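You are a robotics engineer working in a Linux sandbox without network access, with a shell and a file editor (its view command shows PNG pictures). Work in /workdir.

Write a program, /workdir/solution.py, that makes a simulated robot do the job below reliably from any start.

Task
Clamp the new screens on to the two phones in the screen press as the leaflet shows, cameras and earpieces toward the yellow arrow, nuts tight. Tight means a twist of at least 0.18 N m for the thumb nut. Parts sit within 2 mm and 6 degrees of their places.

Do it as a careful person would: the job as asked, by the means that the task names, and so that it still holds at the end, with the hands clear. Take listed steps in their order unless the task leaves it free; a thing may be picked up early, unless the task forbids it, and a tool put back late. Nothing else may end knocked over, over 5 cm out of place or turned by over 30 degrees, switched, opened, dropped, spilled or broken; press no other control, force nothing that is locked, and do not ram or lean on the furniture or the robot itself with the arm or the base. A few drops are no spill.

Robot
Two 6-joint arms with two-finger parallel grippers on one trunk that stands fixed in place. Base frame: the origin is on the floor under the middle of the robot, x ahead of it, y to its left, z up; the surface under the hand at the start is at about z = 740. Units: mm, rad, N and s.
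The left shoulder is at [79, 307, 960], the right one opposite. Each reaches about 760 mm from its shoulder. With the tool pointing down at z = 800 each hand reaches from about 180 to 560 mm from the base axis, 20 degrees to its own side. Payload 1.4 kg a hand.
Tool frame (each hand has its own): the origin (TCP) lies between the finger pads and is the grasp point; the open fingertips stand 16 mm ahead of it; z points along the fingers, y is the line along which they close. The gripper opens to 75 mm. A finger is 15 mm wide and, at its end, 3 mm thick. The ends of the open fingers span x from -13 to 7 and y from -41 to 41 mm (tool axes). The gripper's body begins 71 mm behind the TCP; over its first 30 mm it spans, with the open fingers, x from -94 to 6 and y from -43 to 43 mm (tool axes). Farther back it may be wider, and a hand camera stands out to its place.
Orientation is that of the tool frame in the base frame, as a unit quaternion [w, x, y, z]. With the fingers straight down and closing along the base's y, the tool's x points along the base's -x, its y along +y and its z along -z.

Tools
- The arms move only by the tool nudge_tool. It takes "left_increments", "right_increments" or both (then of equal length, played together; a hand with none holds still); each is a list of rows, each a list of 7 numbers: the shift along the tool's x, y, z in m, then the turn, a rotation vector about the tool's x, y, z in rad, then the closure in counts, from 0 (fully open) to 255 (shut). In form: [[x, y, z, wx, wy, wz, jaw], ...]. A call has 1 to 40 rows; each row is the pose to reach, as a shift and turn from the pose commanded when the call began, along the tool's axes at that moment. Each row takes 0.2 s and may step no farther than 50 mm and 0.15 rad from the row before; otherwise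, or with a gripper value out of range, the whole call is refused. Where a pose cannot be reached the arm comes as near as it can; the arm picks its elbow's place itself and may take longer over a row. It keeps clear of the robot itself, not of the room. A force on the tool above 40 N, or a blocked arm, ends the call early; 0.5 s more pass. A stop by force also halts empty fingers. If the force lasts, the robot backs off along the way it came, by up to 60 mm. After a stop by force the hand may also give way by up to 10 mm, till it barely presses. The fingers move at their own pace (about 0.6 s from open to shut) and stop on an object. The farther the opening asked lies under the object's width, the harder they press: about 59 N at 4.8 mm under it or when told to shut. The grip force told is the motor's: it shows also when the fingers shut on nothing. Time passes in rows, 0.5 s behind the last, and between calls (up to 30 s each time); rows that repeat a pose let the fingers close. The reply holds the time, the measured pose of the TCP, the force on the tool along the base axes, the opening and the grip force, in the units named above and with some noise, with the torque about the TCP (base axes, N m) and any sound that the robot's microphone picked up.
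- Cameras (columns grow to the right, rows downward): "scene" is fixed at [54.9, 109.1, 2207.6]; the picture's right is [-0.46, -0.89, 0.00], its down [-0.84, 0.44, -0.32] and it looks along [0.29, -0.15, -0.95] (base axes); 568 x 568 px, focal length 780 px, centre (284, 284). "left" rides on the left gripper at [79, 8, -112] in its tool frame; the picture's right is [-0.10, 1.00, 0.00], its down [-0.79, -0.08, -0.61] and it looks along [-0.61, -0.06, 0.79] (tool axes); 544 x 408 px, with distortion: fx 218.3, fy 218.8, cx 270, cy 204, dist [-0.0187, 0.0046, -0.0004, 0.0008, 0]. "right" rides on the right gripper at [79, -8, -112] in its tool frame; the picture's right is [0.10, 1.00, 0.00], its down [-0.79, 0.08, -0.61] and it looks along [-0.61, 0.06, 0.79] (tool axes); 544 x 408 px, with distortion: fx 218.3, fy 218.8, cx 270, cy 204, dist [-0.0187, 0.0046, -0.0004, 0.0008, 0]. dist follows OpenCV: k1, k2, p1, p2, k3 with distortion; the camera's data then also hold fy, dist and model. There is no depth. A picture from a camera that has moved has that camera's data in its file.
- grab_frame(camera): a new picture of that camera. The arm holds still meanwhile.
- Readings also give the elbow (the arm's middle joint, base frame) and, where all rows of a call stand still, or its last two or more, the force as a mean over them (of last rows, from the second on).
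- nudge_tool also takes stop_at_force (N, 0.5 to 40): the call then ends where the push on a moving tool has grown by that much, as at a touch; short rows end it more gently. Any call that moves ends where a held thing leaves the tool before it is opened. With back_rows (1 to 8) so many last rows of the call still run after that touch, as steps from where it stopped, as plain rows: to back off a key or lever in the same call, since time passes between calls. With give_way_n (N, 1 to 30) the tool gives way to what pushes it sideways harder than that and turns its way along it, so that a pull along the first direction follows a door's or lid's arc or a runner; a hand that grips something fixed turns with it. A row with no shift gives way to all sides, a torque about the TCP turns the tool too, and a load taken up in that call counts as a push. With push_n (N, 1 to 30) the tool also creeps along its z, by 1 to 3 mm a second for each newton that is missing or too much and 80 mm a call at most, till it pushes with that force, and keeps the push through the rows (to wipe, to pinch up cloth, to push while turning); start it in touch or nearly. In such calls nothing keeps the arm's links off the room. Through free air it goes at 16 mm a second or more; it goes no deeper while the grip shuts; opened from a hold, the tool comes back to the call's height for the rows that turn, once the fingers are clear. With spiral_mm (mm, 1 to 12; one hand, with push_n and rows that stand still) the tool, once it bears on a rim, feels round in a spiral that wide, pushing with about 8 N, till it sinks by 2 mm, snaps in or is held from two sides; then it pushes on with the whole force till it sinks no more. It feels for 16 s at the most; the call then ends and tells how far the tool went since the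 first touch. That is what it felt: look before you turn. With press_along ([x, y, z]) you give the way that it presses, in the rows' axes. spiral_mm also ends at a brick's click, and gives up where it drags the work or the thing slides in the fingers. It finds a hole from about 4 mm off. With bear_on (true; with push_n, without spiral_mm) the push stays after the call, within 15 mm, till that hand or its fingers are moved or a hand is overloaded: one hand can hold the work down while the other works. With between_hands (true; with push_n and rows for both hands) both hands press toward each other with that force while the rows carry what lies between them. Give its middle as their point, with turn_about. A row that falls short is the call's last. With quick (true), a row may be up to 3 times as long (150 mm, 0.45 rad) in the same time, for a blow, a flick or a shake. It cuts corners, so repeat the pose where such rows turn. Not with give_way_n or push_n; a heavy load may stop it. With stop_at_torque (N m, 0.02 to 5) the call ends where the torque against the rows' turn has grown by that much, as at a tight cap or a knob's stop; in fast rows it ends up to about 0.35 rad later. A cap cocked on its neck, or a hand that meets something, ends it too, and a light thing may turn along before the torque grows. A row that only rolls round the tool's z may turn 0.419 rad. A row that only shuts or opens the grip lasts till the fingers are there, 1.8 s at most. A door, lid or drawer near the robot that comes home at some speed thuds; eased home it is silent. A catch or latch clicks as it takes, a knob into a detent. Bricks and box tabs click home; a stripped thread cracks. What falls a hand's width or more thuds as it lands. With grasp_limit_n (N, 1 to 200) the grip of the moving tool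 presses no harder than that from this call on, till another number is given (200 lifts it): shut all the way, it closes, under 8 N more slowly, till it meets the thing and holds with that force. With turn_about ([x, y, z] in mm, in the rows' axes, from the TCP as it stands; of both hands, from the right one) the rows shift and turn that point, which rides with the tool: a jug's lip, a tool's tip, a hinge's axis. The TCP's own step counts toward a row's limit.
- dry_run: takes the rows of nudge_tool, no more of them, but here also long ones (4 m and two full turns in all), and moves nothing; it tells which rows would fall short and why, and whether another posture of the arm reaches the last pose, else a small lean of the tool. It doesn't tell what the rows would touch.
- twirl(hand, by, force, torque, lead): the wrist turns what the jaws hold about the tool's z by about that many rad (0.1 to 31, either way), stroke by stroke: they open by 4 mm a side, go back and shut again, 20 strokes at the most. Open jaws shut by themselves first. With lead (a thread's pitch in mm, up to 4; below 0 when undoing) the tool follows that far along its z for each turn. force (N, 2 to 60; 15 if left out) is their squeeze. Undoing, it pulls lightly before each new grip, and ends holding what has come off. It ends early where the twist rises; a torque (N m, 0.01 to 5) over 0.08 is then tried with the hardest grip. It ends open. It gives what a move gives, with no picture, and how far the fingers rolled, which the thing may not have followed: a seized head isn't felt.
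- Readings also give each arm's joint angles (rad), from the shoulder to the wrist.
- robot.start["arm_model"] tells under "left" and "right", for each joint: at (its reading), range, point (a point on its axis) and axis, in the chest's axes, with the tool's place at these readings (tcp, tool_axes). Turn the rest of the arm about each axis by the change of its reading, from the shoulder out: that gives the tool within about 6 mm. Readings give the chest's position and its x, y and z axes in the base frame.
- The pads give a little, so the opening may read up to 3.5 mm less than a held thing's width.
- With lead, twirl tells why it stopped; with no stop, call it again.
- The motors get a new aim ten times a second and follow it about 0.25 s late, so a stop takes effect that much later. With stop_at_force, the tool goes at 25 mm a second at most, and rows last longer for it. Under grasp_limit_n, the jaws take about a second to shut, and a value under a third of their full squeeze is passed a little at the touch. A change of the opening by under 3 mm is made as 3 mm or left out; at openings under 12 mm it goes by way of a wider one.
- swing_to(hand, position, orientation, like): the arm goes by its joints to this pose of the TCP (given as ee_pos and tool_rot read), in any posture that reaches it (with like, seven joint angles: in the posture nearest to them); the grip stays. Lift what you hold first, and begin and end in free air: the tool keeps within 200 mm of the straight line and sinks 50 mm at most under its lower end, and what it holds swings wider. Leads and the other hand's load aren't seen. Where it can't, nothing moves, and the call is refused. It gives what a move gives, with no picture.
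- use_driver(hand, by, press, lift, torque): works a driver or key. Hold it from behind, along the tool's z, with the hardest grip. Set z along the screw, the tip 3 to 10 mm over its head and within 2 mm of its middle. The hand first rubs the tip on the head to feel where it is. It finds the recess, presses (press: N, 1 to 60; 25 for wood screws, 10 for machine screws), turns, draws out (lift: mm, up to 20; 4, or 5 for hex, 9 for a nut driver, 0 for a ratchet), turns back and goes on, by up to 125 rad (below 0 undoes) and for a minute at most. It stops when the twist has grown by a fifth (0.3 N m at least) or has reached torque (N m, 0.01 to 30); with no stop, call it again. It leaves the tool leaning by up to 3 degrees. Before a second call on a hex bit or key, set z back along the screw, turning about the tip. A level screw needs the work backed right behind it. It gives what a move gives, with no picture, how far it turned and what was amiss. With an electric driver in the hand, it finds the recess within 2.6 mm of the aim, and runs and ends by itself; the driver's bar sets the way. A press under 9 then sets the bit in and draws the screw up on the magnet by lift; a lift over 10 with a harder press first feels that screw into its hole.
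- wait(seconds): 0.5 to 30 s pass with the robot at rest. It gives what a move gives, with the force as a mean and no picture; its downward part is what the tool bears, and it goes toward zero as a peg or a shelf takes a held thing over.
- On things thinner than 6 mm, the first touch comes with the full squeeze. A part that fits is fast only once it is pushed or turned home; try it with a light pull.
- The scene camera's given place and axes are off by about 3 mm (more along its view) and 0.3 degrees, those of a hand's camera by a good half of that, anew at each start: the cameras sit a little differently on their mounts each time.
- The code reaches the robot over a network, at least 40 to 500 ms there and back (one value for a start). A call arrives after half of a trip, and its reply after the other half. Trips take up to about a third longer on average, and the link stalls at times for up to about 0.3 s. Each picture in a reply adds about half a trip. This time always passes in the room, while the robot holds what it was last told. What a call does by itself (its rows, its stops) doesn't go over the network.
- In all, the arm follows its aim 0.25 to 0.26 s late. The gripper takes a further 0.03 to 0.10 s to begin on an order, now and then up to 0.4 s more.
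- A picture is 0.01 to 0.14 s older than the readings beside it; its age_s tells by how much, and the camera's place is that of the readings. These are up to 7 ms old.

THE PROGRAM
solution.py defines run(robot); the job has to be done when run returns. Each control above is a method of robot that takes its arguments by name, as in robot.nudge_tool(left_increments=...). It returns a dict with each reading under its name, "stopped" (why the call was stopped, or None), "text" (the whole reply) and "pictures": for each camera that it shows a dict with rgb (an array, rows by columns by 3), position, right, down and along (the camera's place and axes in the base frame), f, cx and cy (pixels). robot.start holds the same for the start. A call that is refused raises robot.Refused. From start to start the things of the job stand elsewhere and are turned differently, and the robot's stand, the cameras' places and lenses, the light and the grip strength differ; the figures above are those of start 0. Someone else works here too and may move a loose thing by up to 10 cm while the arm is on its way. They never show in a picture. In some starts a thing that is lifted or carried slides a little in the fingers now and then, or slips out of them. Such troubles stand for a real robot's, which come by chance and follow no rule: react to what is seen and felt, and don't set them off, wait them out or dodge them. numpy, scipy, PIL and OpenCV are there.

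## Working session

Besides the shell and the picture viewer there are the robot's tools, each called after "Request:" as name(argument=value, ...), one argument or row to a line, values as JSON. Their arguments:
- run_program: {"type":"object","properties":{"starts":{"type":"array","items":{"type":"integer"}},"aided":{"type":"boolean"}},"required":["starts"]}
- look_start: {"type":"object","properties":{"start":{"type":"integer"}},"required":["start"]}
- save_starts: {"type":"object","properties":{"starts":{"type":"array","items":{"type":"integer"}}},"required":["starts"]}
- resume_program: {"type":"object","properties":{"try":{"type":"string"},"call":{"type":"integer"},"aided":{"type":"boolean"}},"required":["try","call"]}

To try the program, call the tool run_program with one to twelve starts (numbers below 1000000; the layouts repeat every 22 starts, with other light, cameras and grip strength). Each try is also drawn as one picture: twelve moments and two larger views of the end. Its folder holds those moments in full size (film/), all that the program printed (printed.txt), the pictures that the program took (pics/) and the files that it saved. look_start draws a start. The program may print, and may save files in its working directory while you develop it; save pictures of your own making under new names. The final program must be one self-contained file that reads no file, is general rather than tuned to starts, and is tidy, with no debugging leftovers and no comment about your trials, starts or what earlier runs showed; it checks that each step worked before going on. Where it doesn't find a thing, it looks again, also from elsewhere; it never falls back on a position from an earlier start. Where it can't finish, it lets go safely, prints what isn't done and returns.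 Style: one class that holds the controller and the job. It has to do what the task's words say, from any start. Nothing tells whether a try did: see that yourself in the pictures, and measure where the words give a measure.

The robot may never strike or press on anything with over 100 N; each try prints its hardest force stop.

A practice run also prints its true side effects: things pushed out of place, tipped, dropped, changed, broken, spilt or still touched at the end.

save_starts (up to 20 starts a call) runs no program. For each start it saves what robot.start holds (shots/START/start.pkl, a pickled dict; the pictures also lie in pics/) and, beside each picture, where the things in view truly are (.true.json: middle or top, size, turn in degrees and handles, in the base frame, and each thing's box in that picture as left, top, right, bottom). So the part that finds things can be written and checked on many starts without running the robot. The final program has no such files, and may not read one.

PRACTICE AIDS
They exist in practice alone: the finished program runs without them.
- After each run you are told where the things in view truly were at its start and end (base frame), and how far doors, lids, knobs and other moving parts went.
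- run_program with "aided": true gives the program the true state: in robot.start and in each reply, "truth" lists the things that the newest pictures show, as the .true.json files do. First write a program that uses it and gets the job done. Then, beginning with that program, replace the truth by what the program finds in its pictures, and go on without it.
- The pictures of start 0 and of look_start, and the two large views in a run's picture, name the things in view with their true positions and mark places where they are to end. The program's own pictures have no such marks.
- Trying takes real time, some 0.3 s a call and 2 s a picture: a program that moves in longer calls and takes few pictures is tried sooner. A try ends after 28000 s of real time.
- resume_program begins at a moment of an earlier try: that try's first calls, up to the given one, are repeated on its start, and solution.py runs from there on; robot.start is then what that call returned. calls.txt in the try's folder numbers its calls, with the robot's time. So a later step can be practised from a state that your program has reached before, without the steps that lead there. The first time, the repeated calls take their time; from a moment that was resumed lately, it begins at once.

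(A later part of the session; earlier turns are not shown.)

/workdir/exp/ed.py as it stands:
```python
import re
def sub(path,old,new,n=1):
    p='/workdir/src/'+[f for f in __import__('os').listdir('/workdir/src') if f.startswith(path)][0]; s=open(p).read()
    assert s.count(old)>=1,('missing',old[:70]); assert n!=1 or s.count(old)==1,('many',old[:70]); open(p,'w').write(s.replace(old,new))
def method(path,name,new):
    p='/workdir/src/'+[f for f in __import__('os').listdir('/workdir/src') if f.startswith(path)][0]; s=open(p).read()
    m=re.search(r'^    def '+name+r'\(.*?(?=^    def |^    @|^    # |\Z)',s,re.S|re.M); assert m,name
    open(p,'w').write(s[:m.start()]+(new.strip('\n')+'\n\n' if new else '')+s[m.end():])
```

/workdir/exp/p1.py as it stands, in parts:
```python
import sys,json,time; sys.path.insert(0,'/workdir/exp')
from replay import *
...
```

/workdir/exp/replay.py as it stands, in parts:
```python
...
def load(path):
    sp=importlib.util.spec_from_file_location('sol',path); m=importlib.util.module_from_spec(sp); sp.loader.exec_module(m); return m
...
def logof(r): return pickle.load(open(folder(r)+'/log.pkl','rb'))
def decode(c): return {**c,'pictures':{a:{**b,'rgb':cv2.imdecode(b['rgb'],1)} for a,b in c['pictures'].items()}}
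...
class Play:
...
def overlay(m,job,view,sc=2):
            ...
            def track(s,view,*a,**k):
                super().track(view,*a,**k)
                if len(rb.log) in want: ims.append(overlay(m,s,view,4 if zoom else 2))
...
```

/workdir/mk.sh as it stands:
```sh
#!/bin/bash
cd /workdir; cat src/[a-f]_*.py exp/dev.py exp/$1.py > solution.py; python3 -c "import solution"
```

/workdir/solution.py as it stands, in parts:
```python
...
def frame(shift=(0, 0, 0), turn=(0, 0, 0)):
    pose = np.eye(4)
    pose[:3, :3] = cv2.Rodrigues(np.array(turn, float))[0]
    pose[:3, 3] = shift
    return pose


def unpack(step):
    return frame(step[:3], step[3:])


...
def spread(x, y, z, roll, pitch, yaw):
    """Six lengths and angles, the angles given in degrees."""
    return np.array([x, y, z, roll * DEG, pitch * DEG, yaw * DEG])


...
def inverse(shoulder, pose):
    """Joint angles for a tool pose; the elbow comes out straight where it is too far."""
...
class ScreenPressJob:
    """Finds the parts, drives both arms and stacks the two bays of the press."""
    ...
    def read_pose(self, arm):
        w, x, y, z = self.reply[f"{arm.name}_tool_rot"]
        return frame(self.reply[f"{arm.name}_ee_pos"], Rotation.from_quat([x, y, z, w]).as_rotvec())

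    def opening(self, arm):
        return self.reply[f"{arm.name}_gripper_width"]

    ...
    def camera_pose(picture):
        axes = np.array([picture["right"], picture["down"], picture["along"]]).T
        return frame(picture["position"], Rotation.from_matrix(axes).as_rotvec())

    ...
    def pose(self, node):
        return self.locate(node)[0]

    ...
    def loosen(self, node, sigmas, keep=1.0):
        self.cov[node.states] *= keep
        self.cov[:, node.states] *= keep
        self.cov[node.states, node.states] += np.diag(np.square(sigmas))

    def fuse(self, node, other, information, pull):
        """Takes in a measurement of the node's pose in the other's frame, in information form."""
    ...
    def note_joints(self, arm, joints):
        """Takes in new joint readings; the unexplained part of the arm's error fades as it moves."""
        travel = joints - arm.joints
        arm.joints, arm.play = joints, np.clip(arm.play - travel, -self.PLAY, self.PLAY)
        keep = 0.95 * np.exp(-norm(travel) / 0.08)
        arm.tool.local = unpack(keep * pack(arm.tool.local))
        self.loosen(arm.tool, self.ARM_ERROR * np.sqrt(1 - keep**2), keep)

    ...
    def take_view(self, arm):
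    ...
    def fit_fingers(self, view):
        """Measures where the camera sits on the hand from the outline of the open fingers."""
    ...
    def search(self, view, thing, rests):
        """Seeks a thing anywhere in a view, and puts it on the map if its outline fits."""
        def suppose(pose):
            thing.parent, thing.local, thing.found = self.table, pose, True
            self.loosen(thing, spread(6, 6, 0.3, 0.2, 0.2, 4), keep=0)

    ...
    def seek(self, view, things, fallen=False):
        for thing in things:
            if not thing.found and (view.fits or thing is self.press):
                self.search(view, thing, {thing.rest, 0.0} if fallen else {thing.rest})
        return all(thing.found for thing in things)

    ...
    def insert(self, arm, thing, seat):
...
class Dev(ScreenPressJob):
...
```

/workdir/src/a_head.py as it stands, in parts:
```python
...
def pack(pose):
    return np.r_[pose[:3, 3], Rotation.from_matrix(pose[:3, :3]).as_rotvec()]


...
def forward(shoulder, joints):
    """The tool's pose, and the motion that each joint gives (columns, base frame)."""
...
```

View /workdir/v/a.png

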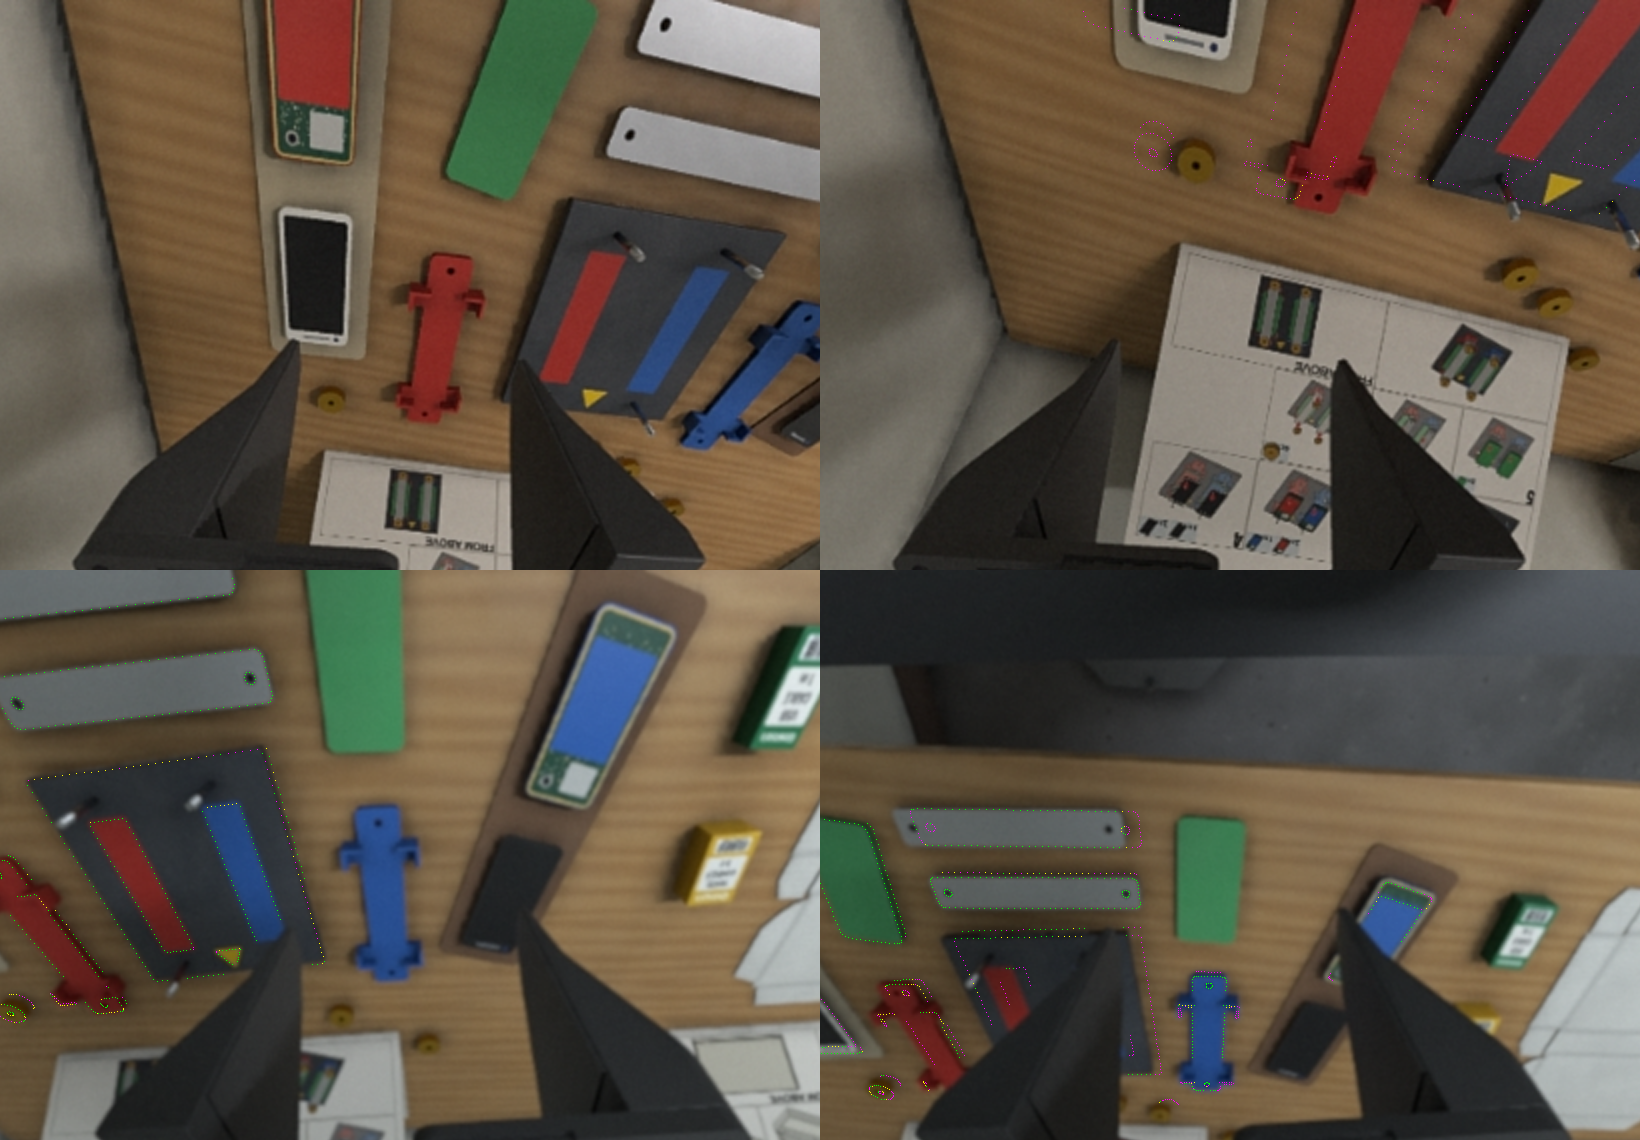

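```bash
cd /workdir && cat > /tmp/e.py <<'E'
import sys; sys.path.insert(0,'/workdir/exp')
from ed import *
sub('c','''            suppose(pose)
            self.fuse(thing''','''            suppose(pose)
            self.loosen(thing, spread(150, 150, 0, 0, 0, 40))
            self.fuse(thing''')
E
python3 /tmp/e.py; ./mk.sh x1
cat > exp/t2.py <<'E'
"""offline survey test: all pictures of a log before the first grip"""
import sys,json,time; sys.path.insert(0,'/workdir/exp')
from replay import *
m=load('/workdir/solution.py'); D=m.DEG
def one(r,verbose=False,draw=()):
    start,L=logof(r); lay=int(r.split('start')[1])%22
    class R:
        log=[]
        def grab_frame(s,camera): return s.cur
    rb=R(); rb.start=start; rb.log=[]; job=m.Dev(rb); job.lines=[]; out=''; ims=[]; t0=time.time()
    for n,k,c in L:
        rb.log.append(0)
        if isinstance(c,str) or n=='dry_run': continue
        if 'grasp_limit_n' in k: break
        if n=='grab_frame':
            arm=[a for a in job.arms if a.name==k['camera']]
            if not arm: continue
            rb.cur=decode(c); v=job.take_view(arm[0])
            if job.opening(arm[0])>74: job.fit_fingers(v)
            job.track(v); out+=f"{len(v.fits)}{'M'*sum(f.moved for f in v.fits.values())} "; job.seek(v,job.things)
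            if len(rb.log) in draw: ims.append(overlay(m,job,v,2)[:570,130:950])
        else:
            job.reply=c
            for a in job.arms:
                if a.name+'_increments' in k or k.get('hand')==a.name: job.note_joints(a,m.inverse(a.shoulder,job.read_pose(a)))
    tr=json.load(open(f'/workdir/shots/{lay}/pics/000_scene.true.json'))['things']; A=[];B=[];N=[]
    for t in job.things:
        us=[u for u in tr if u['name'].split()[-1]==t.kind and t.name.split()[0] in u['name']]
        if t.found:
            p=job.pose(t)[:2,3]; u=min(us,key=lambda u:np.linalg.norm(u['centre'][:2]-p)); A.append(p);B.append(u['centre'][:2]);N.append(t.name)
    A=np.array(A)@[1,1j];B=np.array(B)@[1,1j]; ok=abs(A-B)<60; a,b=A-A[ok].mean(),B-B[ok].mean(); rot=np.angle((b*a.conj())[ok].sum()); res=abs(a*np.exp(1j*rot)-b)
    print(r,out,'| abs',np.round((A-B)[ok].mean()),f'{rot/D:.1f}deg z {job.pose(job.table)[2,3]-tr[0]["foot_top_z"][0]:.0f}','res',np.round(np.median(res),1),[(n,round(x)) for n,x in zip(N,res) if x>3],'missing',[t.name for t in job.things if not t.found],f'{time.time()-t0:.0f}s')
    if verbose: print('\n'.join(job.lines))
    if ims:
        ims+=[ims[0]*0]*(len(ims)%2); cv2.imwrite('/workdir/v/a.png',np.vstack([np.hstack(ims[i:i+2]) for i in range(0,len(ims),2)])[...,::-1])
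if __name__=='__main__':
    draw=[int(a[1:]) for a in sys.argv if a[0]=='@']
    for a in sys.argv[1:]:
        if a[0] not in '-@':
            for f in sorted(glob.glob(f'/workdir/runs/{a}'+('*' if 'start' not in a else ''))): one(f.split('/')[-1],'-v' in sys.argv,draw)
E
python3 exp/t2.py 007 009 011
```

```text
Traceback (most recent call last):
  File "/workdir/exp/t2.py", line 40, in <module>
    for f in sorted(glob.glob(f'/workdir/runs/{a}'+('*' if 'start' not in a else ''))): one(f.split('/')[-1],'-v' in sys.argv,draw)
                                                                                        ~~~^^^^^^^^^^^^^^^^^^^^^^^^^^^^^^^^^^^^^^^^
  File "/workdir/exp/t2.py", line 6, in one
    start,L=logof(r); lay=int(r.split('start')[1])%22
    ^^^^^^^
ValueError: too many values to unpack (expected 2)
```

View /workdir/runs/011_start19/film.png

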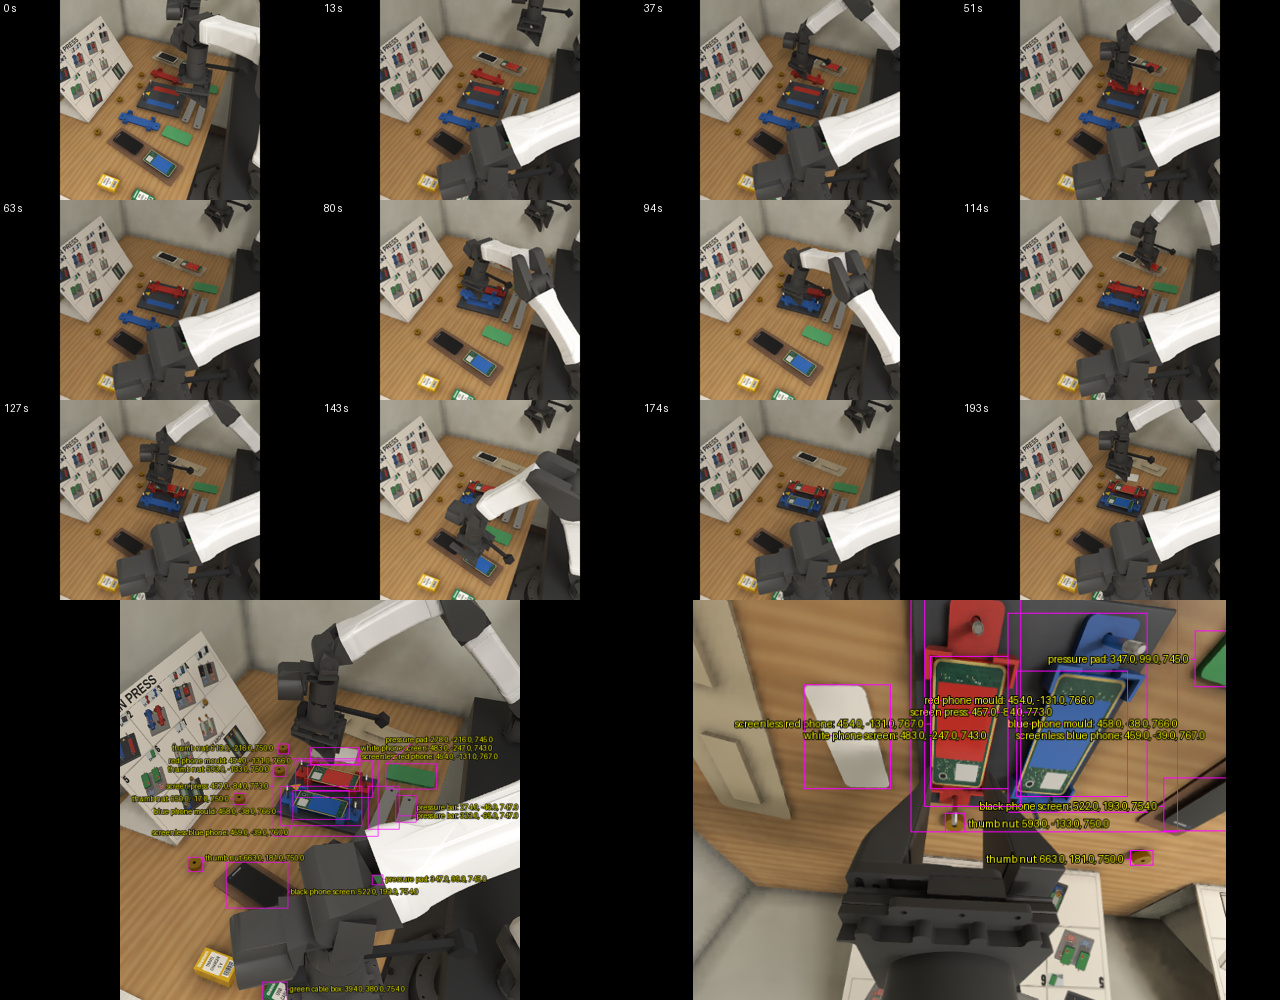

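```bash
cd /workdir && head -12 exp/t1.py; ls runs/007_start1; python3 -c "
import pickle
L=pickle.load(open('runs/007_start1/log.pkl','rb')); print(len(L)); 
for e in L[:5]: print(type(e), [ (x if isinstance(x,str) else list(x)[:6] if hasattr(x,'keys') else type(x)) for x in e] if not isinstance(e,dict) else list(e))"
```

```text
import sys,pickle,time,json
src=''.join(open(f'/workdir/src/{n}.py').read() for n in ('a_head','b_map','c_see')); open('/tmp/m.py','w').write(src); sys.path.insert(0,'/tmp')
from m import *
np.set_printoptions(precision=2,suppress=True,linewidth=170)
def overlay(job,view,sc=2):
    im=cv2.resize(np.ascontiguousarray(view.picture['rgb']),None,fx=sc,fy=sc,interpolation=cv2.INTER_CUBIC); dr=job.draw_labels(view)
    for t in job.things:
        if not t.found: continue
        e,_=job.visible_edges(view,t,dr)
        if len(e.points)==0: continue
        M=job.relate(t,view.arm.camera)[0]; uv,_=job.trace(view,M,e.points,e.along); f,o,g=job.match_edges(view,e,M,1.5)
        for a,b,gg in zip(uv,f,g):
calls.txt
film
film.png
log.pkl
pics
printed.txt
solution.py
15
<class 'dict'> ['h', 'tag', 'cmd', 'r', 'pic', 'truth']
<class 'dict'> ['h', 'tag', 'cmd', 'r', 'pic', 'truth']
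<class 'dict'> ['h', 'tag', 'cmd', 'r', 'pic', 'truth']
<class 'dict'> ['h', 'tag', 'cmd', 'r', 'pic', 'truth']
<class 'dict'> ['h', 'tag', 'cmd', 'r', 'pic', 'truth']
```

```bash
cd /workdir && python3 exp/t2.py 009 011
```

```text
009_start11 0 5 5 5 5 4 3  | abs (-3+5j) -0.3deg z -0 res 0.7 [] missing [] 6s
009_start2 0 5 5 5M 5 5 3 3  | abs (-3-2j) 0.2deg z 1 res 0.7 [] missing [] 6s
011_start0 0 5 5 5 5M 4 4 4  | abs (-13+8j) -1.8deg z 2 res 0.8 [] missing [] 5s
011_start15 0 5 4 5M 5 5 5 5 5 5  | abs (-0-14j) 2.9deg z -15 res 0.7 [] missing [] 6s
011_start17 0 5 5 5 5 5 5 5 3 3 3 3 3 3 3 3  | abs (-8+4j) -0.6deg z 3 res 1.0 [] missing [] 7s
011_start19 0 5 5 5 5 5 4 4  | abs (5+5j) -1.4deg z -3 res 1.1 [] missing [] 5s
```

```bash
cd /workdir && grep -hE "(SUNK|LOWERED) .*(mould|bar)" runs/011_start0/dev.txt runs/009_start11/dev.txt runs/011_start19/dev.txt runs/011_start17/dev.txt | sed 's/array//g; s/  */ /g' | cut -c1-130; sed -n '/^\[194\] PICK/,/^\[229\] PICK/p' runs/011_start17/dev.txt | grep -vE "drive" | sed 's/array//g; s/  */ /g' | cut -c1-170 | tail -22
```

```text
[29] SUNK red mould [-0.5 0.1 -0.8 0.2 -0.3 0.1] F [([-0.9, -0.2, 1.5]), ([1.8, 1.1, 0.7])]
[37] SUNK red mould [ 0.4 1. -1.7 -0.4 -0.5 0.1] F [([-0.6, 0.8, 0.8]), ([2.5, 1.5, 0.6])]
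[39] LOWERED red mould [-0.9 0.5 35. 0.1 -0. -0.2] F [([0.8, 0.1, 5.2]), ([4. , 1.2, 1.2])]
[41] LOWERED red mould [-0.9 0.5 35. 0. -0. -0.2] F [([2.4, 0.1, 9.3]), ([1.9, 1.1, 0.8])]
[43] LOWERED red mould [-0.8 0.6 35.3 -0.3 -0.2 -0.1] F [([-2.3, -0.8, 7.4]), ([1.7, 1.3, 0.8])]
[45] LOWERED red mould [-0.9 0.6 35.2 -0.1 -0.1 -0.1] F [([ 1.3, -0.7, 8.9]), ([2. , 1.5, 0.9])]
[47] LOWERED red mould [-0.9 0.5 35.2 -0.1 -0.2 -0.1] F [([ 3.5, 0.3, 10.2]), ([2.3, 1.1, 2.3])]
[49] LOWERED red mould [-0.9 0.6 35.2 0.3 -0.1 -0.2] F [([ 2. , 1.3, 10.3]), ([2.7, 1.8, 0.2])]
[51] LOWERED red mould [-0.8 0.5 35.3 -0.1 -0.1 -0.1] F [([-3.9, -1.2, 7.8]), ([2.3, 1. , 0.5])]
[53] LOWERED red mould [-0.8 0.5 35.2 -0. -0.2 -0.1] F [([ 0.9, -0.5, 9.2]), ([2.3, 1.5, 1. ])]
[31] SUNK red mould [-0.7 -0.7 -2.9 -0.8 0.7 0. ] F [([0.1, 0.3, 0.6]), ([3.3, 0.2, 2. ])]
[33] LOWERED red mould [ 0.3 -0.8 25.6 -0.1 0. 0.1] F [([ 0.9, 0.2, -0.2]), ([2.5, 0.5, 1.6])]
[35] LOWERED red mould [-0.6 -0.9 1. 0. 0.1 0.1] F [([0.9, 0.1, 1.8]), ([2.6, 0.6, 0.8])]
[54] SUNK blue mould [ 0.6 -0.2 -5.1 0.1 -0.5 0.1] F [([ 3.6, -1.6, 0.9]), ([-1. , 0.9, 0.9])]
[56] LOWERED blue mould [ 0.9 -0.9 35.1 0.1 -0. -0.1] F [([ 3.6, -0.9, 1.2]), ([ 4.5, -2.1, 7.2])]
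[58] LOWERED blue mould [ 0.9 -0.8 35.1 0.1 -0. -0. ] F [([ 3.7, -0.9, 1.3]), ([-8.3, 8.6, 6. ])]
[60] LOWERED blue mould [ 0.4 -0.5 9.5 -0.8 -0.4 0.1] F [([ 4. , -0.7, 0.9]), ([-3. , 2.4, -0.1])]
[62] LOWERED blue mould [-0.4 0.1 0.7 -0.1 -0. 0.1] F [([ 2.3, -2.2, 0.8]), ([ 5.9, -5.5, 1.3])]
[29] SUNK red mould [ 0.6 0.8 -5.8 0.8 0.1 0. ] F [([-5.3, -2.9, -0.2]), ([2.9, 0.5, 1.2])]
[31] LOWERED red mould [ 0.3 0.9 23.3 0. 0. 0.2] F [([1.2, 0.7, 0.6]), ([3.2, 1.3, 1.3])]
[33] LOWERED red mould [0.3 0.9 1.8 0.3 0.3 0.2] F [([-0.3, -0.1, 2.8]), ([3. , 1.7, 1.8])]
[62] SUNK blue mould [ 1.6 -0.8 -4.5 -0.3 -0.4 -0. ] F [([ 3.4, -1. , 0.5]), ([-8. , 6.9, 0.4])]
[64] LOWERED blue mould [ 1.4 -0.7 35.2 0.1 0. 0.1] F [([ 3.2, -0.8, 1.9]), ([ 4.5, -4.6, 7.2])]
[66] LOWERED blue mould [ 1.6 -0.8 6.5 -0.2 -0.1 0. ] F [([ 2.9, -1.3, 0.2]), ([ 5.9, -8.1, -0.2])]
[68] LOWERED blue mould [ 0.5 0.1 0.8 -0.2 -0. 0.1] F [([ 3.6, -2.8, 0.8]), ([-3.1, 2. , 1.9])]
[55] SUNK red mould [ 0.6 0.1 -4. -0. 0. -0.1] F [([-1.8, -0.7, -0.2]), ([3.2, 1.5, 1.9])]
[57] LOWERED red mould [ 0.5 0.7 23.8 -0.2 -0.1 -0. ] F [([-2.7, -0.7, -0.2]), ([2.7, 0.7, 1. ])]
[59] LOWERED red mould [ 0.6 0.9 0.9 0.2 -0.1 0. ] F [([ 0.5, -0.9, 2.7]), ([3.4, 1.2, 1.3])]
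[92] SUNK blue mould [ 1. 0.2 -5.3 0.7 -0.4 0. ] F [([ 2.2, -1.3, 0.6]), ([ 2.9, -1.7, -0.7])]
[94] LOWERED blue mould [ 0.4 -0.3 20.7 -0.5 0.1 -0.3] F [([ 1.8, -0.3, 0.4]), ([-2.6, 2.2, -0.6])]
[96] LOWERED blue mould [-0.1 0.3 0.8 -0.2 -0.1 0. ] F [([ 2. , -1.4, -0.3]), ([-3. , 1.8, 1.6])]
[273] SUNK bar [ 0.7 -0.1 -2.7 -0.7 -0.4 -0. ] F [([-0.6, 0.1, 1.3]), ([ 1.6, -0.2, 0.3])]
[275] LOWERED bar [-0.3 -0.4 2.2 0.2 2.1 0.1] F [([4.6, 1.7, 3.5]), ([1. , 0.7, 0.4])]
[277] LOWERED bar [-0.3 -0.5 4. 0. 0.4 0.1] F [([6. , 1.8, 2.3]), ([ 2.3, 0.2, -0.3])]
[279] LOWERED bar [-0.3 -0.5 2.1 0.5 2.2 0.1] F [([2.8, 0.3, 4.2]), ([ 1.3, 0.3, -0.2])]
[281] LOWERED bar [-0.3 -0.4 3.8 0.6 0.5 -0. ] F [([4.9, 0. , 1.3]), ([2.1, 0.9, 0.7])]
[283] LOWERED bar [-0.3 -0.2 2.3 -0.1 2. 0. ] F [([3.4, 0. , 3.1]), ([1.7, 1.2, 0.4])]
[285] LOWERED bar [-0.3 -0. 4.4 0.1 -0.1 0.1] F [([4.9, 1.5, 2.2]), ([2.4, 0. , 0. ])]
[287] LOWERED bar [-0.3 -0.1 4.3 0. 0.1 0. ] F [([0.1, 0.9, 4.3]), ([ 2.7, -0.6, 0.4])]
[289] LOWERED bar [-0.4 -0.1 2.3 0.2 1.9 0.1] F [([ 3. , -0.1, 4.6]), ([2.2, 0.5, 0.2])]
[209] see pre:0.88/1 pad:0.91/0 redmou:0.94/1 blumou:0.85/0 blascr:0.91/0 pad:0.98/0 [ 0.4 0.2 18.7 179.8 0.1 -6.5]
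[209] servo pad [ 0.4 0.2 5.7 -0.5 0.2 0. ] 2.3
[211] see pre:0.72/0 pad:0.94/0 redmou:0.96/1 blumou:0.86/0 blascr:0.96/0 pad:0.98/0 nut:0.78/0 [ 0.4 0.2 18.8 179.8 0.1 -6.5]
[211] servo pad [ 0.6 0.3 3.8 -0.4 0.2 0. ] 1.5
[213] see pre:0.87/0 pad:1.00/0 redmou:0.94/0 blumou:0.86/0 blascr:0.96/0 pad:0.98/0 nut:0.94/0 [ 0.4 0.3 18.8 179.8 0.1 -6.4]
[213] servo pad [-2.3 -1.1 -2.9 -0.7 0.7 0. ] 2.9
[215] see pad:0.93/0 redmou:0.98/0 blumou:0.88/0 blascr:0.96/0 nut:0.92/0 nut:0.84/0 [ 0.4 0.3 18.8 179.9 0. -6.4]
[215] servo pad [ 2.1 1. -0.6 -0.2 -0.4 -0. ] 2.6
[217] see pad:0.86/0 redmou:0.94/0 blumou:0.91/0 blascr:0.94/0 nut:0.92/0 nut:0.91/0 [ 0.4 0.2 18.8 -179.9 -0. 6.4]
[217] servo pad [ 1.9 0.9 -0.3 -0.1 -0.4 -0. ] 2.4
[219] see pre:0.83/0 pad:0.89/0 redmou:0.93/0 blumou:0.85/0 blascr:0.96/0 pad:0.98/0 nut:0.84/0 [ 0.4 0.2 18.8 -179.9 -0. 6.4]
[219] servo pad [-2.4 -1.1 -1.2 -0.6 0.6 0. ] 2.9
[221] see pad:1.00/0 redmou:1.00/0 blumou:0.85/0 blascr:0.94/0 nut:0.90/0 nut:0.86/0 [ 0.4 0.2 18.8 -179.9 -0. 6.4]
[221] servo pad [ 0.1 0. -0.7 -0.3 -0. -0. ] 0.3
[223] see pre:0.84/0 pad:0.92/0 redmou:0.94/0 blumou:0.89/0 blascr:1.00/0 pad:0.98/0 [ 0.5 0.2 18.9 -179.9 -0. 6.7]
[223] SUNK pad [ 2.4 0.9 -3.4 0.5 -0.7 0. ] F [([-5. , -1.8, 2.1]), ([ 2.3, 1.2, -0.5])]
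[225] see pre:0.93/1 pad:0.92/0 redmou:0.90/0 blumou:0.85/0 blascr:0.98/0 pad:1.00/0 [ 0.6 0.2 18.9 179.9 -0. -6.9]
[225] LOWERED pad [ 2.3 1. 1.1 0.4 -0.5 0. ] F [([ 1.4, 0.6, -0.1]), ([ 1.9, 1. , -0.3])]
[227] jaws 70.0 69.4 0.0
[229] see pre:0.94/1 pad:1.00/3 redmou:0.94/0 blumou:0.86/0 blascr:0.78/0 pad:1.00/0 nut:0.93/0 
[229] SEATED pad [ 2.9 0.7 1.1 -0. -1.7 0.3] F [([ 2.1, 0.7, -0.6]), ([ 2.2, -0.1, 0.7])]
[229] PICK pad right lean 10 cost 6 [-1.8 0. 18.3] at [ 346.2 -266. 735.9]
```

```bash
cd /workdir && sed -n '/^\[209\]/,/^\[225\]/p' runs/011_start17/dev.txt | grep -E "drive|servo" | sed 's/array//g; s/  */ /g' | cut -c1-170 | tail -22; python3 exp/replay.py 011_start17 219 221 223 229 --raw --zoom
```

```text
[209] servo pad [ 0.4 0.2 5.7 -0.5 0.2 0. ] 2.3
[210] drive r 1 want [ 0 -13 0 0 0 0] miss [ 1 7 0 0 -1 -2] sag [ 0 -10 1 -3 1 -2] band [ 6 19 5 9 8 5]
[211] servo pad [ 0.6 0.3 3.8 -0.4 0.2 0. ] 1.5
[212] drive r 1 want [ 0 -8 0 2 0 0] miss [ 0 -6 1 7 0 0] sag [ 0 -8 1 -5 1 -2] band [ 6 16 5 6 8 5]
[213] servo pad [-2.3 -1.1 -2.9 -0.7 0.7 0. ] 2.9
[214] drive r 1 want [ 0 6 0 -9 0 0] miss [ 0 -6 9 -16 0 0] sag [ 0 -6 1 0 1 -2] band [ 6 18 5 0 8 5]
[215] servo pad [ 2.1 1. -0.6 -0.2 -0.4 -0. ] 2.6
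[216] drive r 1 want [0 0 0 8 0 0] miss [ 0 -3 6 -12 -1 0] sag [ 0 -6 1 3 1 -2] band [ 6 18 5 5 8 5]
[217] servo pad [ 1.9 0.9 -0.3 -0.1 -0.4 -0. ] 2.4
[218] drive r 1 want [0 0 0 8 0 0] miss [ 1 -2 3 7 -1 -1] sag [ 0 -6 1 1 1 -2] band [ 6 18 5 2 8 5]
[219] servo pad [-2.4 -1.1 -1.2 -0.6 0.6 0. ] 2.9
[220] drive r 1 want [ 0 0 0 -9 0 0] miss [ 0 2 -2 0 0 0] sag [ 0 -6 1 1 1 -2] band [ 6 18 5 2 8 5]
[221] servo pad [ 0.1 0. -0.7 -0.3 -0. -0. ] 0.3
[222] drive r 3 want [ 0 22 0 0 0 0] miss [-1 -8 12 -4 2 -2] sag [ 0 -6 1 1 1 -2] band [ 6 18 5 2 8 5]
[224] drive r 4 want [ -2 -5 12 -21 4 -2] miss [ 0 -5 2 10 -1 1] sag [ 0 -6 1 1 1 -2] band [ 6 18 5 2 8 5]
```

View /workdir/v/a.png

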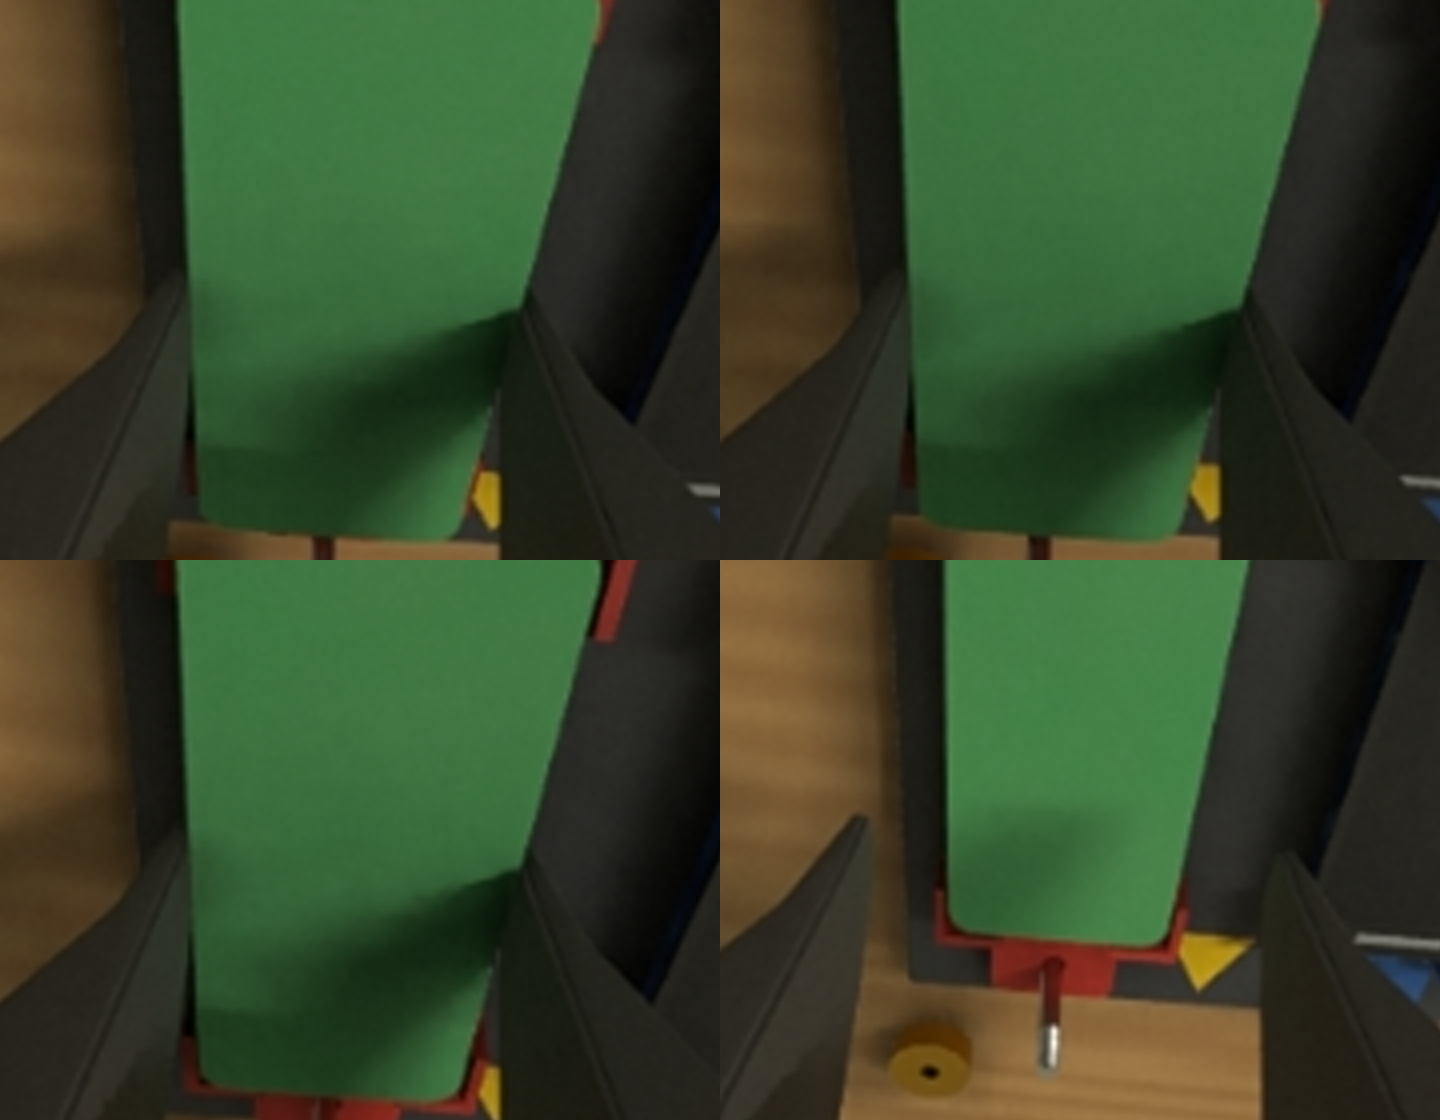

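```bash
cd /workdir && cat > exp/k3.py <<'E'
import sys; sys.path.insert(0,'/workdir/exp')
from replay import *
m=load('/workdir/solution.py'); from scipy.spatial.transform import Rotation as R
def P(p,q): return m.frame(p,R.from_quat([*q[1:],q[0]]).as_rotvec())
def series(r):
    start,L=logof(r); cmd={}; mount={}; out=[]; last={}
    for h in('left','right'): mount[h]=np.linalg.inv(P(start[h+'_ee_pos'],start[h+'_tool_rot']))@m.ScreenPressJob.camera_pose(start['pictures'][h])
    for i,(n,k,c) in enumerate(L,1):
        if isinstance(c,str): continue
        if n=='swing_to': cmd[k['hand']]=P(k['position'],k['orientation'])
        for h,s in(('left',1),('right',-1)):
            sh=np.array([60,300*s,960.])
            if n=='nudge_tool' and h+'_increments' in k and h in cmd:
                rows=np.array(k[h+'_increments']); cs=np.array([m.inverse(sh,cmd[h]@m.unpack(row[:6]*(1e3,1e3,1e3,1,1,1))) for row in np.r_[np.zeros((1,7)),rows]]); cmd[h]=cmd[h]@m.unpack(rows[-1,:6]*(1e3,1e3,1e3,1,1,1))
                q=m.inverse(sh,P(c[h+'_ee_pos'],c[h+'_tool_rot'])); out.append(dict(i=i,h=h,cs=cs,q=q,q0=last.get(h,q),c=c,qp=None)); last[h]=q
                if c['stopped']: del cmd[h]
            if n=='grab_frame' and k['camera']==h and out and out[-1]['h']==h:
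                last[h]=out[-1]['qp']=m.inverse(sh,m.ScreenPressJob.camera_pose(c['pictures'][h])@np.linalg.inv(mount[h]))
    return out
if __name__=='__main__':
    f=lambda x:' '.join(f'{v*1e3:4.0f}' for v in x)
    for e in series(sys.argv[1]):
        if int(sys.argv[2])<=e['i']<=int(sys.argv[3]): h=e['h']; print(e['i'],h[0],f"{len(e['cs'])-1:2} dcmd",f(e['cs'][-1]-e['cs'][0]),'| lag',f(e['cs'][-1]-e['q']),'| drift',f(e['qp']-e['q'])[5:20] if e['qp'] is not None else ' '*15,e['c'][h+'_gripper_width'],e['c'][h+'_grasp_force'])
E
python3 exp/k3.py 011_start17 196 252
```

```text
196 r 26 dcmd 1421 1028 -850 -211  -66  986 | lag    0   19    1   -1    5   -2 | drift    0   -2    2  74.9 0.1
198 r  8 dcmd  -14   66   49 -121  -19  -12 | lag   -5   17    8  -12   -9   -7 | drift   -1    1   -1  71.0 0.1
200 r  2 dcmd   17   -8    2   -4    3    5 | lag    7   10    4   -5   -6   -4 | drift   -0   -0    0  71.0 0.0
202 r  2 dcmd   -0    0    0    0    0    0 | lag    7   11    4   -4   -6   -4 | drift   -1    1   -1  54.6 11.7
204 r 22 dcmd -559  -57  -53  101   31 -506 | lag   -2   14    7   -4   -3   -4 | drift    0   -2    1  54.6 11.0
206 r  2 dcmd    0   13   -6   -7    1   -7 | lag   -1    3    2  -11   -3   -7 | drift   -1    1    0  54.6 11.2
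208 r  2 dcmd    0  -32    0   -4    0   14 | lag   -2  -27    7  -13   -2    2 | drift   -1   -0   -0  54.6 11.1
210 r  2 dcmd    0   -8   -4    5    0   -2 | lag   -3  -31    4   -7   -1    2 | drift   -1    1    0  54.6 11.5
212 r  2 dcmd    0   -6    0   16   -0   -1 | lag   -2  -22    2   -1   -3   -0 | drift   -0   -1    1  54.6 11.1
214 r  2 dcmd    0   37    0  -18   -0    0 | lag   -2   14   -6    5   -1   -0 | drift    0   -2    1  54.6 11.5
216 r  2 dcmd   -0  -10    3    5   -0   -0 | lag   -2    5   -7   11   -1   -0 | drift    1   -5    4  54.6 11.4
218 r  2 dcmd   -0   -0    1    8   -0   -0 | lag   -3    5   -4    1   -1    1 | drift   -1    1    1  54.6 11.1
220 r  2 dcmd    0   -2    3   -9    0   -0 | lag   -2    1    1   -0   -2   -0 | drift    0   -1    1  54.6 11.8
222 r  4 dcmd    0   34   -0    2   -0   -0 | lag   -1   20   -9    5   -4    2 | drift   -0   -0    1  54.6 11.1
224 r  5 dcmd   -6  -41   30  -28   15  -10 | lag   -6  -12    8  -13    9   -9 | drift   -1    1   -0  54.6 11.8
226 r  2 dcmd    3   -0   -5   13   -5    4 | lag   -3  -10    0    3    5   -5 | drift                 54.6 11.1
227 r  2 dcmd    0    0    0    0    0    0 | lag   -6  -10   -1    4    7   -5 | drift                 69.4 0.0
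228 r  6 dcmd    5  -70 -101  153    3    3 | lag   -0  -19  -10    7    6   -0 | drift    0   -1    2  69.4 0.2
230 r 22 dcmd -202 -595 1244 -709   -5 -311 | lag    1   13    9  -11   -4   -1 | drift   -1    0    0  74.6 0.1
232 r  8 dcmd   12  130   58 -194   17    8 | lag    4   13    8  -13   11    2 | drift   -2    0    1  71.5 0.1
234 r  2 dcmd    0   -0    0    0   -0    0 | lag    4   13    7  -10    7    0 | drift   -1   -0    2  54.6 11.4
236 r 36 dcmd  367  690 -1504  843  -69  475 | lag    1   14    4   -7    2    1 | drift    1   -2    2  54.6 11.9
238 r  2 dcmd    0   10   -5  -15  -14    0 | lag    0   10   -1   -2   -5    0 | drift    1   -2    1  54.6 12.0
240 r  2 dcmd    0  -36    0    9   -3    7 | lag    1  -20   -6   -2   -8    3 | drift    2   -5    3  54.6 11.6
242 r  2 dcmd    0   11  -18    3   -2   -2 | lag    1   -9  -20   11   -9    2 | drift   -0   -2    2  54.6 11.5
244 r  2 dcmd   -0  -13    7   -5   -1   -0 | lag    1  -18   -4    3  -12    1 | drift    0   -2    1  54.6 11.9
246 r  2 dcmd    0    8   18   -1    4   -0 | lag    1  -10    1    1   -6    1 | drift   -0   -1   -0  54.6 11.7
248 r  4 dcmd    0   39   -5   -0   -0    0 | lag    1   10    3   -3   -6    2 | drift    2   -4    2  54.6 12.5
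250 r  4 dcmd  -12   18  -25    1   17    4 | lag   -5   14   -2   -4    5    6 | drift   -2    4   -2  54.6 12.7
252 r  2 dcmd    3  -11    0    0   -3   -3 | lag   -2    4   -4   -1    1    3 | drift                 54.6 12.4
```

```bash
cd /workdir && cat > /tmp/k.py <<'E'
import sys; sys.path.insert(0,'/workdir/exp')
from k3 import *
f=lambda x:' '.join(f'{v*1e3:4.0f}' for v in x)
S=series('011_start17')
for e in S:
    h=e['h']; j=np.delete(e['c'][h+'_joint angles'],2)
    if 200<=e['i']<=227: print(e['i'],'dcmd',f(e['cs'][-1]-e['cs'][0]),'| lagJ',f(e['cs'][-1]-j),'| ik-J',f(e['q']-j), f'{j[2]-m.STRAIGHT:.2f}')
D=np.array([e['q']-np.delete(e['c'][e['h']+'_joint angles'],2) for e in S]); print(f(D.mean(0)*10),f(D.std(0)*10))
E=np.array([m.pack(np.linalg.inv(m.forward(np.array([60,300*(1 if e['h']=='left' else -1),960.]),np.delete(e['c'][e['h']+'_joint angles'],2))[0])@P(e['c'][e['h']+'_ee_pos'],e['c'][e['h']+'_tool_rot'])) for e in S])*(1,1,1,1e3,1e3,1e3)
np.set_printoptions(precision=2); print(E.mean(0),E.std(0))
start,L=logof('011_start17'); p=[c for n,k,c in L if n=='grab_frame'][50]; print({k:v for k,v in list(p['pictures'].values())[0].items() if k!='rgb'}, list(p))
E
python3 /tmp/k.py
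```

```text
200 dcmd   17   -8    2   -4    3    5 | lagJ    7   10 -1567   -5 -1727   -4 | ik-J   -0   -0 -1571   -0 -1721   -0 2.42
202 dcmd   -0    0    0    0    0    0 | lagJ    7   10 -1567   -5 -1727   -2 | ik-J   -0   -1 -1570   -1 -1721    2 2.42
204 dcmd -559  -57  -53  101   31 -506 | lagJ   -1   14 -1563   -4 -1668   -4 | ik-J    0   -0 -1571    0 -1665    0 2.37
206 dcmd    0   13   -6   -7    1   -7 | lagJ   -1    3 -1569  -11 -1667   -6 | ik-J    0    1 -1571    0 -1664    2 2.37
208 dcmd    0  -32    0   -4    0   14 | lagJ   -1  -26 -1565  -11 -1665    3 | ik-J    0    1 -1572    2 -1663    1 2.36
210 dcmd    0   -8   -4    5    0   -2 | lagJ   -3  -32 -1567   -7 -1667    1 | ik-J   -1   -1 -1571   -1 -1665   -1 2.36
212 dcmd    0   -6    0   16   -0   -1 | lagJ   -3  -22 -1569   -1 -1667    0 | ik-J   -2    1 -1571    0 -1664    0 2.36
214 dcmd    0   37    0  -18   -0    0 | lagJ   -1   14 -1578    6 -1667    0 | ik-J    1    0 -1572    1 -1665    0 2.37
216 dcmd   -0  -10    3    5   -0   -0 | lagJ   -1    4 -1575    9 -1667    0 | ik-J    1   -1 -1568   -3 -1665    0 2.37
218 dcmd   -0   -0    1    8   -0   -0 | lagJ   -1    4 -1573   -1 -1667    0 | ik-J    2   -1 -1568   -2 -1665   -0 2.37
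220 dcmd    0   -2    3   -9    0   -0 | lagJ   -3    2 -1569    0 -1667    0 | ik-J   -1    0 -1570    1 -1665    1 2.37
222 dcmd    0   34   -0    2   -0   -0 | lagJ   -1   20 -1578    4 -1665    0 | ik-J    0   -0 -1570   -1 -1661   -1 2.38
224 dcmd   -6  -41   30  -28   15  -10 | lagJ   -5  -13 -1563  -12 -1648   -8 | ik-J    0   -1 -1571    1 -1657    1 2.39
226 dcmd    3   -0   -5   13   -5    4 | lagJ   -4   -9 -1570    4 -1653   -5 | ik-J   -1    0 -1571    1 -1658   -1 2.40
227 dcmd    0    0    0    0    0    0 | lagJ   -6  -11 -1570    4 -1655   -5 | ik-J   -0   -1 -1569   -0 -1662   -0 2.40
-3309    0 -15707   -0 -16299 -2774 6366   14   25   19  682 4530
[  -37.24   271.88  -290.03   807.36 -1576.77 -1183.1 ] [126.41 131.37 246.07 371.38 401.24 159.41]
{'position': array([ 408.8, -140.2,  887.2]), 'right': array([-0.03,  1.  , -0.02]), 'down': array([0.73, 0.04, 0.68]), 'along': array([ 0.68,  0.  , -0.73]), 'f': 218.3, 'cx': 270.0, 'cy': 204.0, 'fy': 218.8, 'dist': array([-0.02,  0.  , -0.  ,  0.  ,  0.  ]), 'model': 'radial', 'age_s': 0.113} ['stopped', 'text', 'taken', 'pictures']
```

```bash
cd /workdir && cat > solution.py <<'E'
import numpy as np
def run(robot):
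    def J(r): return np.array(r['right_joint angles'])[[0,1,3,4,5,6]]*1e3
    j0=J(robot.start)
    def watch(tag,n=7):
        R=[robot.wait(seconds=0.5+0.037*i) for i in range(n)]; A=np.array([J(r)-j0 for r in R]).round().astype(int)
        print(tag,' | '.join(' '.join(map(str,A[:,k])) for k in (1,2,3)),[r['right_grasp_force'] for r in R][::3],R[-1]['right_gripper_width'])
    watch('as is')
    for lim in (15,6,30,200):
        for d in (-0.008,0.008):
            robot.nudge_tool(right_increments=[[0,0,d,0,0,0,255]]*2,grasp_limit_n=lim); watch(f'lim {lim}')
E
```

```text
(no output)
```

Request:
resume_program(
  try="011_start17",
  call=214,
)

```text
start 17: the program ran to its end; ended at 459 s after 71 calls; force stops 0; side effects: sp pad0 is still touched; picture: runs/012_start17/film.png
truly, at the start (base frame, mm): screen press middle [508.0, -99.0, 768.0], turned -96.0 degrees; blue phone mould middle [537.0, 44.0, 748.0], turned -95.0 degrees; screenless blue phone middle [411.0, 183.0, 751.0], turned -92.0 degrees; black phone screen middle [563.0, 179.0, 749.0], turned -92.0 degrees; pressure pad middle [355.0, 76.0, 741.0], turned 87.0 degrees; pressure bar middle [308.0, -87.0, 742.0], turned -9.0 degrees; red phone mould middle [541.0, -266.0, 748.0], turned -102.0 degrees; screenless red phone middle [402.0, -380.0, 751.0], turned -100.0 degrees; white phone screen middle [552.0, -405.0, 749.0], turned -100.0 degrees; pressure pad middle [355.0, -266.0, 741.0], turned -90.0 degrees; pressure bar middle [360.0, -88.0, 742.0], turned -6.0 degrees; thumb nut middle [637.0, -196.0, 745.0], turned 104.0 degrees; thumb nut middle [684.0, 7.0, 745.0], turned -67.0 degrees; thumb nut middle [674.0, 92.0, 745.0], turned 157.0 degrees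; thumb nut middle [663.0, -309.0, 745.0], turned 87.0 degrees; brown parts mat middle [487.0, 181.0, 743.0], turned -92.0 degrees
truly, at the end (base frame, mm): screen press middle [508.0, -99.0, 768.0], turned -96.0 degrees; blue phone mould middle [512.0, -52.0, 762.0], turned -96.0 degrees; screenless blue phone middle [511.0, -52.0, 762.0], turned -96.0 degrees; black phone screen middle [511.0, -53.0, 767.0], turned -96.0 degrees; pressure pad middle [505.0, -143.0, 782.0], turned 84.0 degrees; pressure bar middle [308.0, -87.0, 742.0], turned -9.0 degrees; red phone mould middle [503.0, -144.0, 762.0], turned -96.0 degrees; screenless red phone middle [502.0, -144.0, 762.0], turned -96.0 degrees; white phone screen middle [502.0, -144.0, 767.0], turned -96.0 degrees; pressure pad middle [355.0, -266.0, 741.0], turned -90.0 degrees; pressure bar middle [360.0, -88.0, 742.0], turned -6.0 degrees; thumb nut middle [637.0, -196.0, 745.0], turned 104.0 degrees; thumb nut middle [684.0, 7.0, 745.0], turned -67.0 degrees; thumb nut middle [674.0, 92.0, 745.0], turned 157.0 degrees; thumb nut middle [663.0, -309.0, 745.0], turned 87.0 degrees; beige parts mat middle [477.0, -393.0, 743.0], turned -100.0 degrees
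truly, parts that move: return box right front ear turns from 90 (shut) to 0 (open) degrees: 0 at the start, 0 to 0 on the way, 0 at the end
as is 1 1 1 1 1 1 1 | -2 -2 -2 -2 -2 0 0 | 0 0 0 0 0 0 0 [11.8, 11.2, 10.9] 54.6
lim 15 0 0 0 0 0 0 0 | -2 -2 -2 -2 -2 -2 -2 | 9 9 9 9 9 9 9 [11.2, 11.3, 11.6] 54.6
lim 15 0 0 0 0 0 0 0 | 0 0 0 0 0 0 0 | 2 2 2 2 2 2 2 [11.5, 11.5, 11.4] 54.6
lim 6 0 0 0 0 0 0 0 | -2 -2 -2 -2 -2 -2 -2 | 16 16 16 16 16 16 16 [7.7, 7.6, 7.1] 55.1
lim 6 1 1 1 1 1 1 1 | 0 0 0 0 0 0 0 | 11 11 11 11 11 11 11 [7.7, 7.3, 7.0] 55.1
lim 30 0 0 0 0 0 0 0 | -2 -2 -2 -2 -2 -2 -2 | 16 16 16 16 16 16 16 [28.7, 28.5, 28.2] 53.3
lim 30 1 1 1 1 1 1 1 | -2 -2 -2 -2 -2 -2 -2 | 7 7 7 7 7 7 7 [28.5, 28.6, 28.7] 53.3
lim 200 0 0 0 0 0 0 0 | -2 -2 -2 -2 -2 -2 -2 | 9 9 9 9 9 9 9 [48.5, 48.1, 48.2] 52.5
lim 200 1 1 1 1 1 1 1 | 0 0 0 0 0 0 0 | 4 4 4 4 4 4 4 [48.6, 48.1, 48.6] 52.5
```

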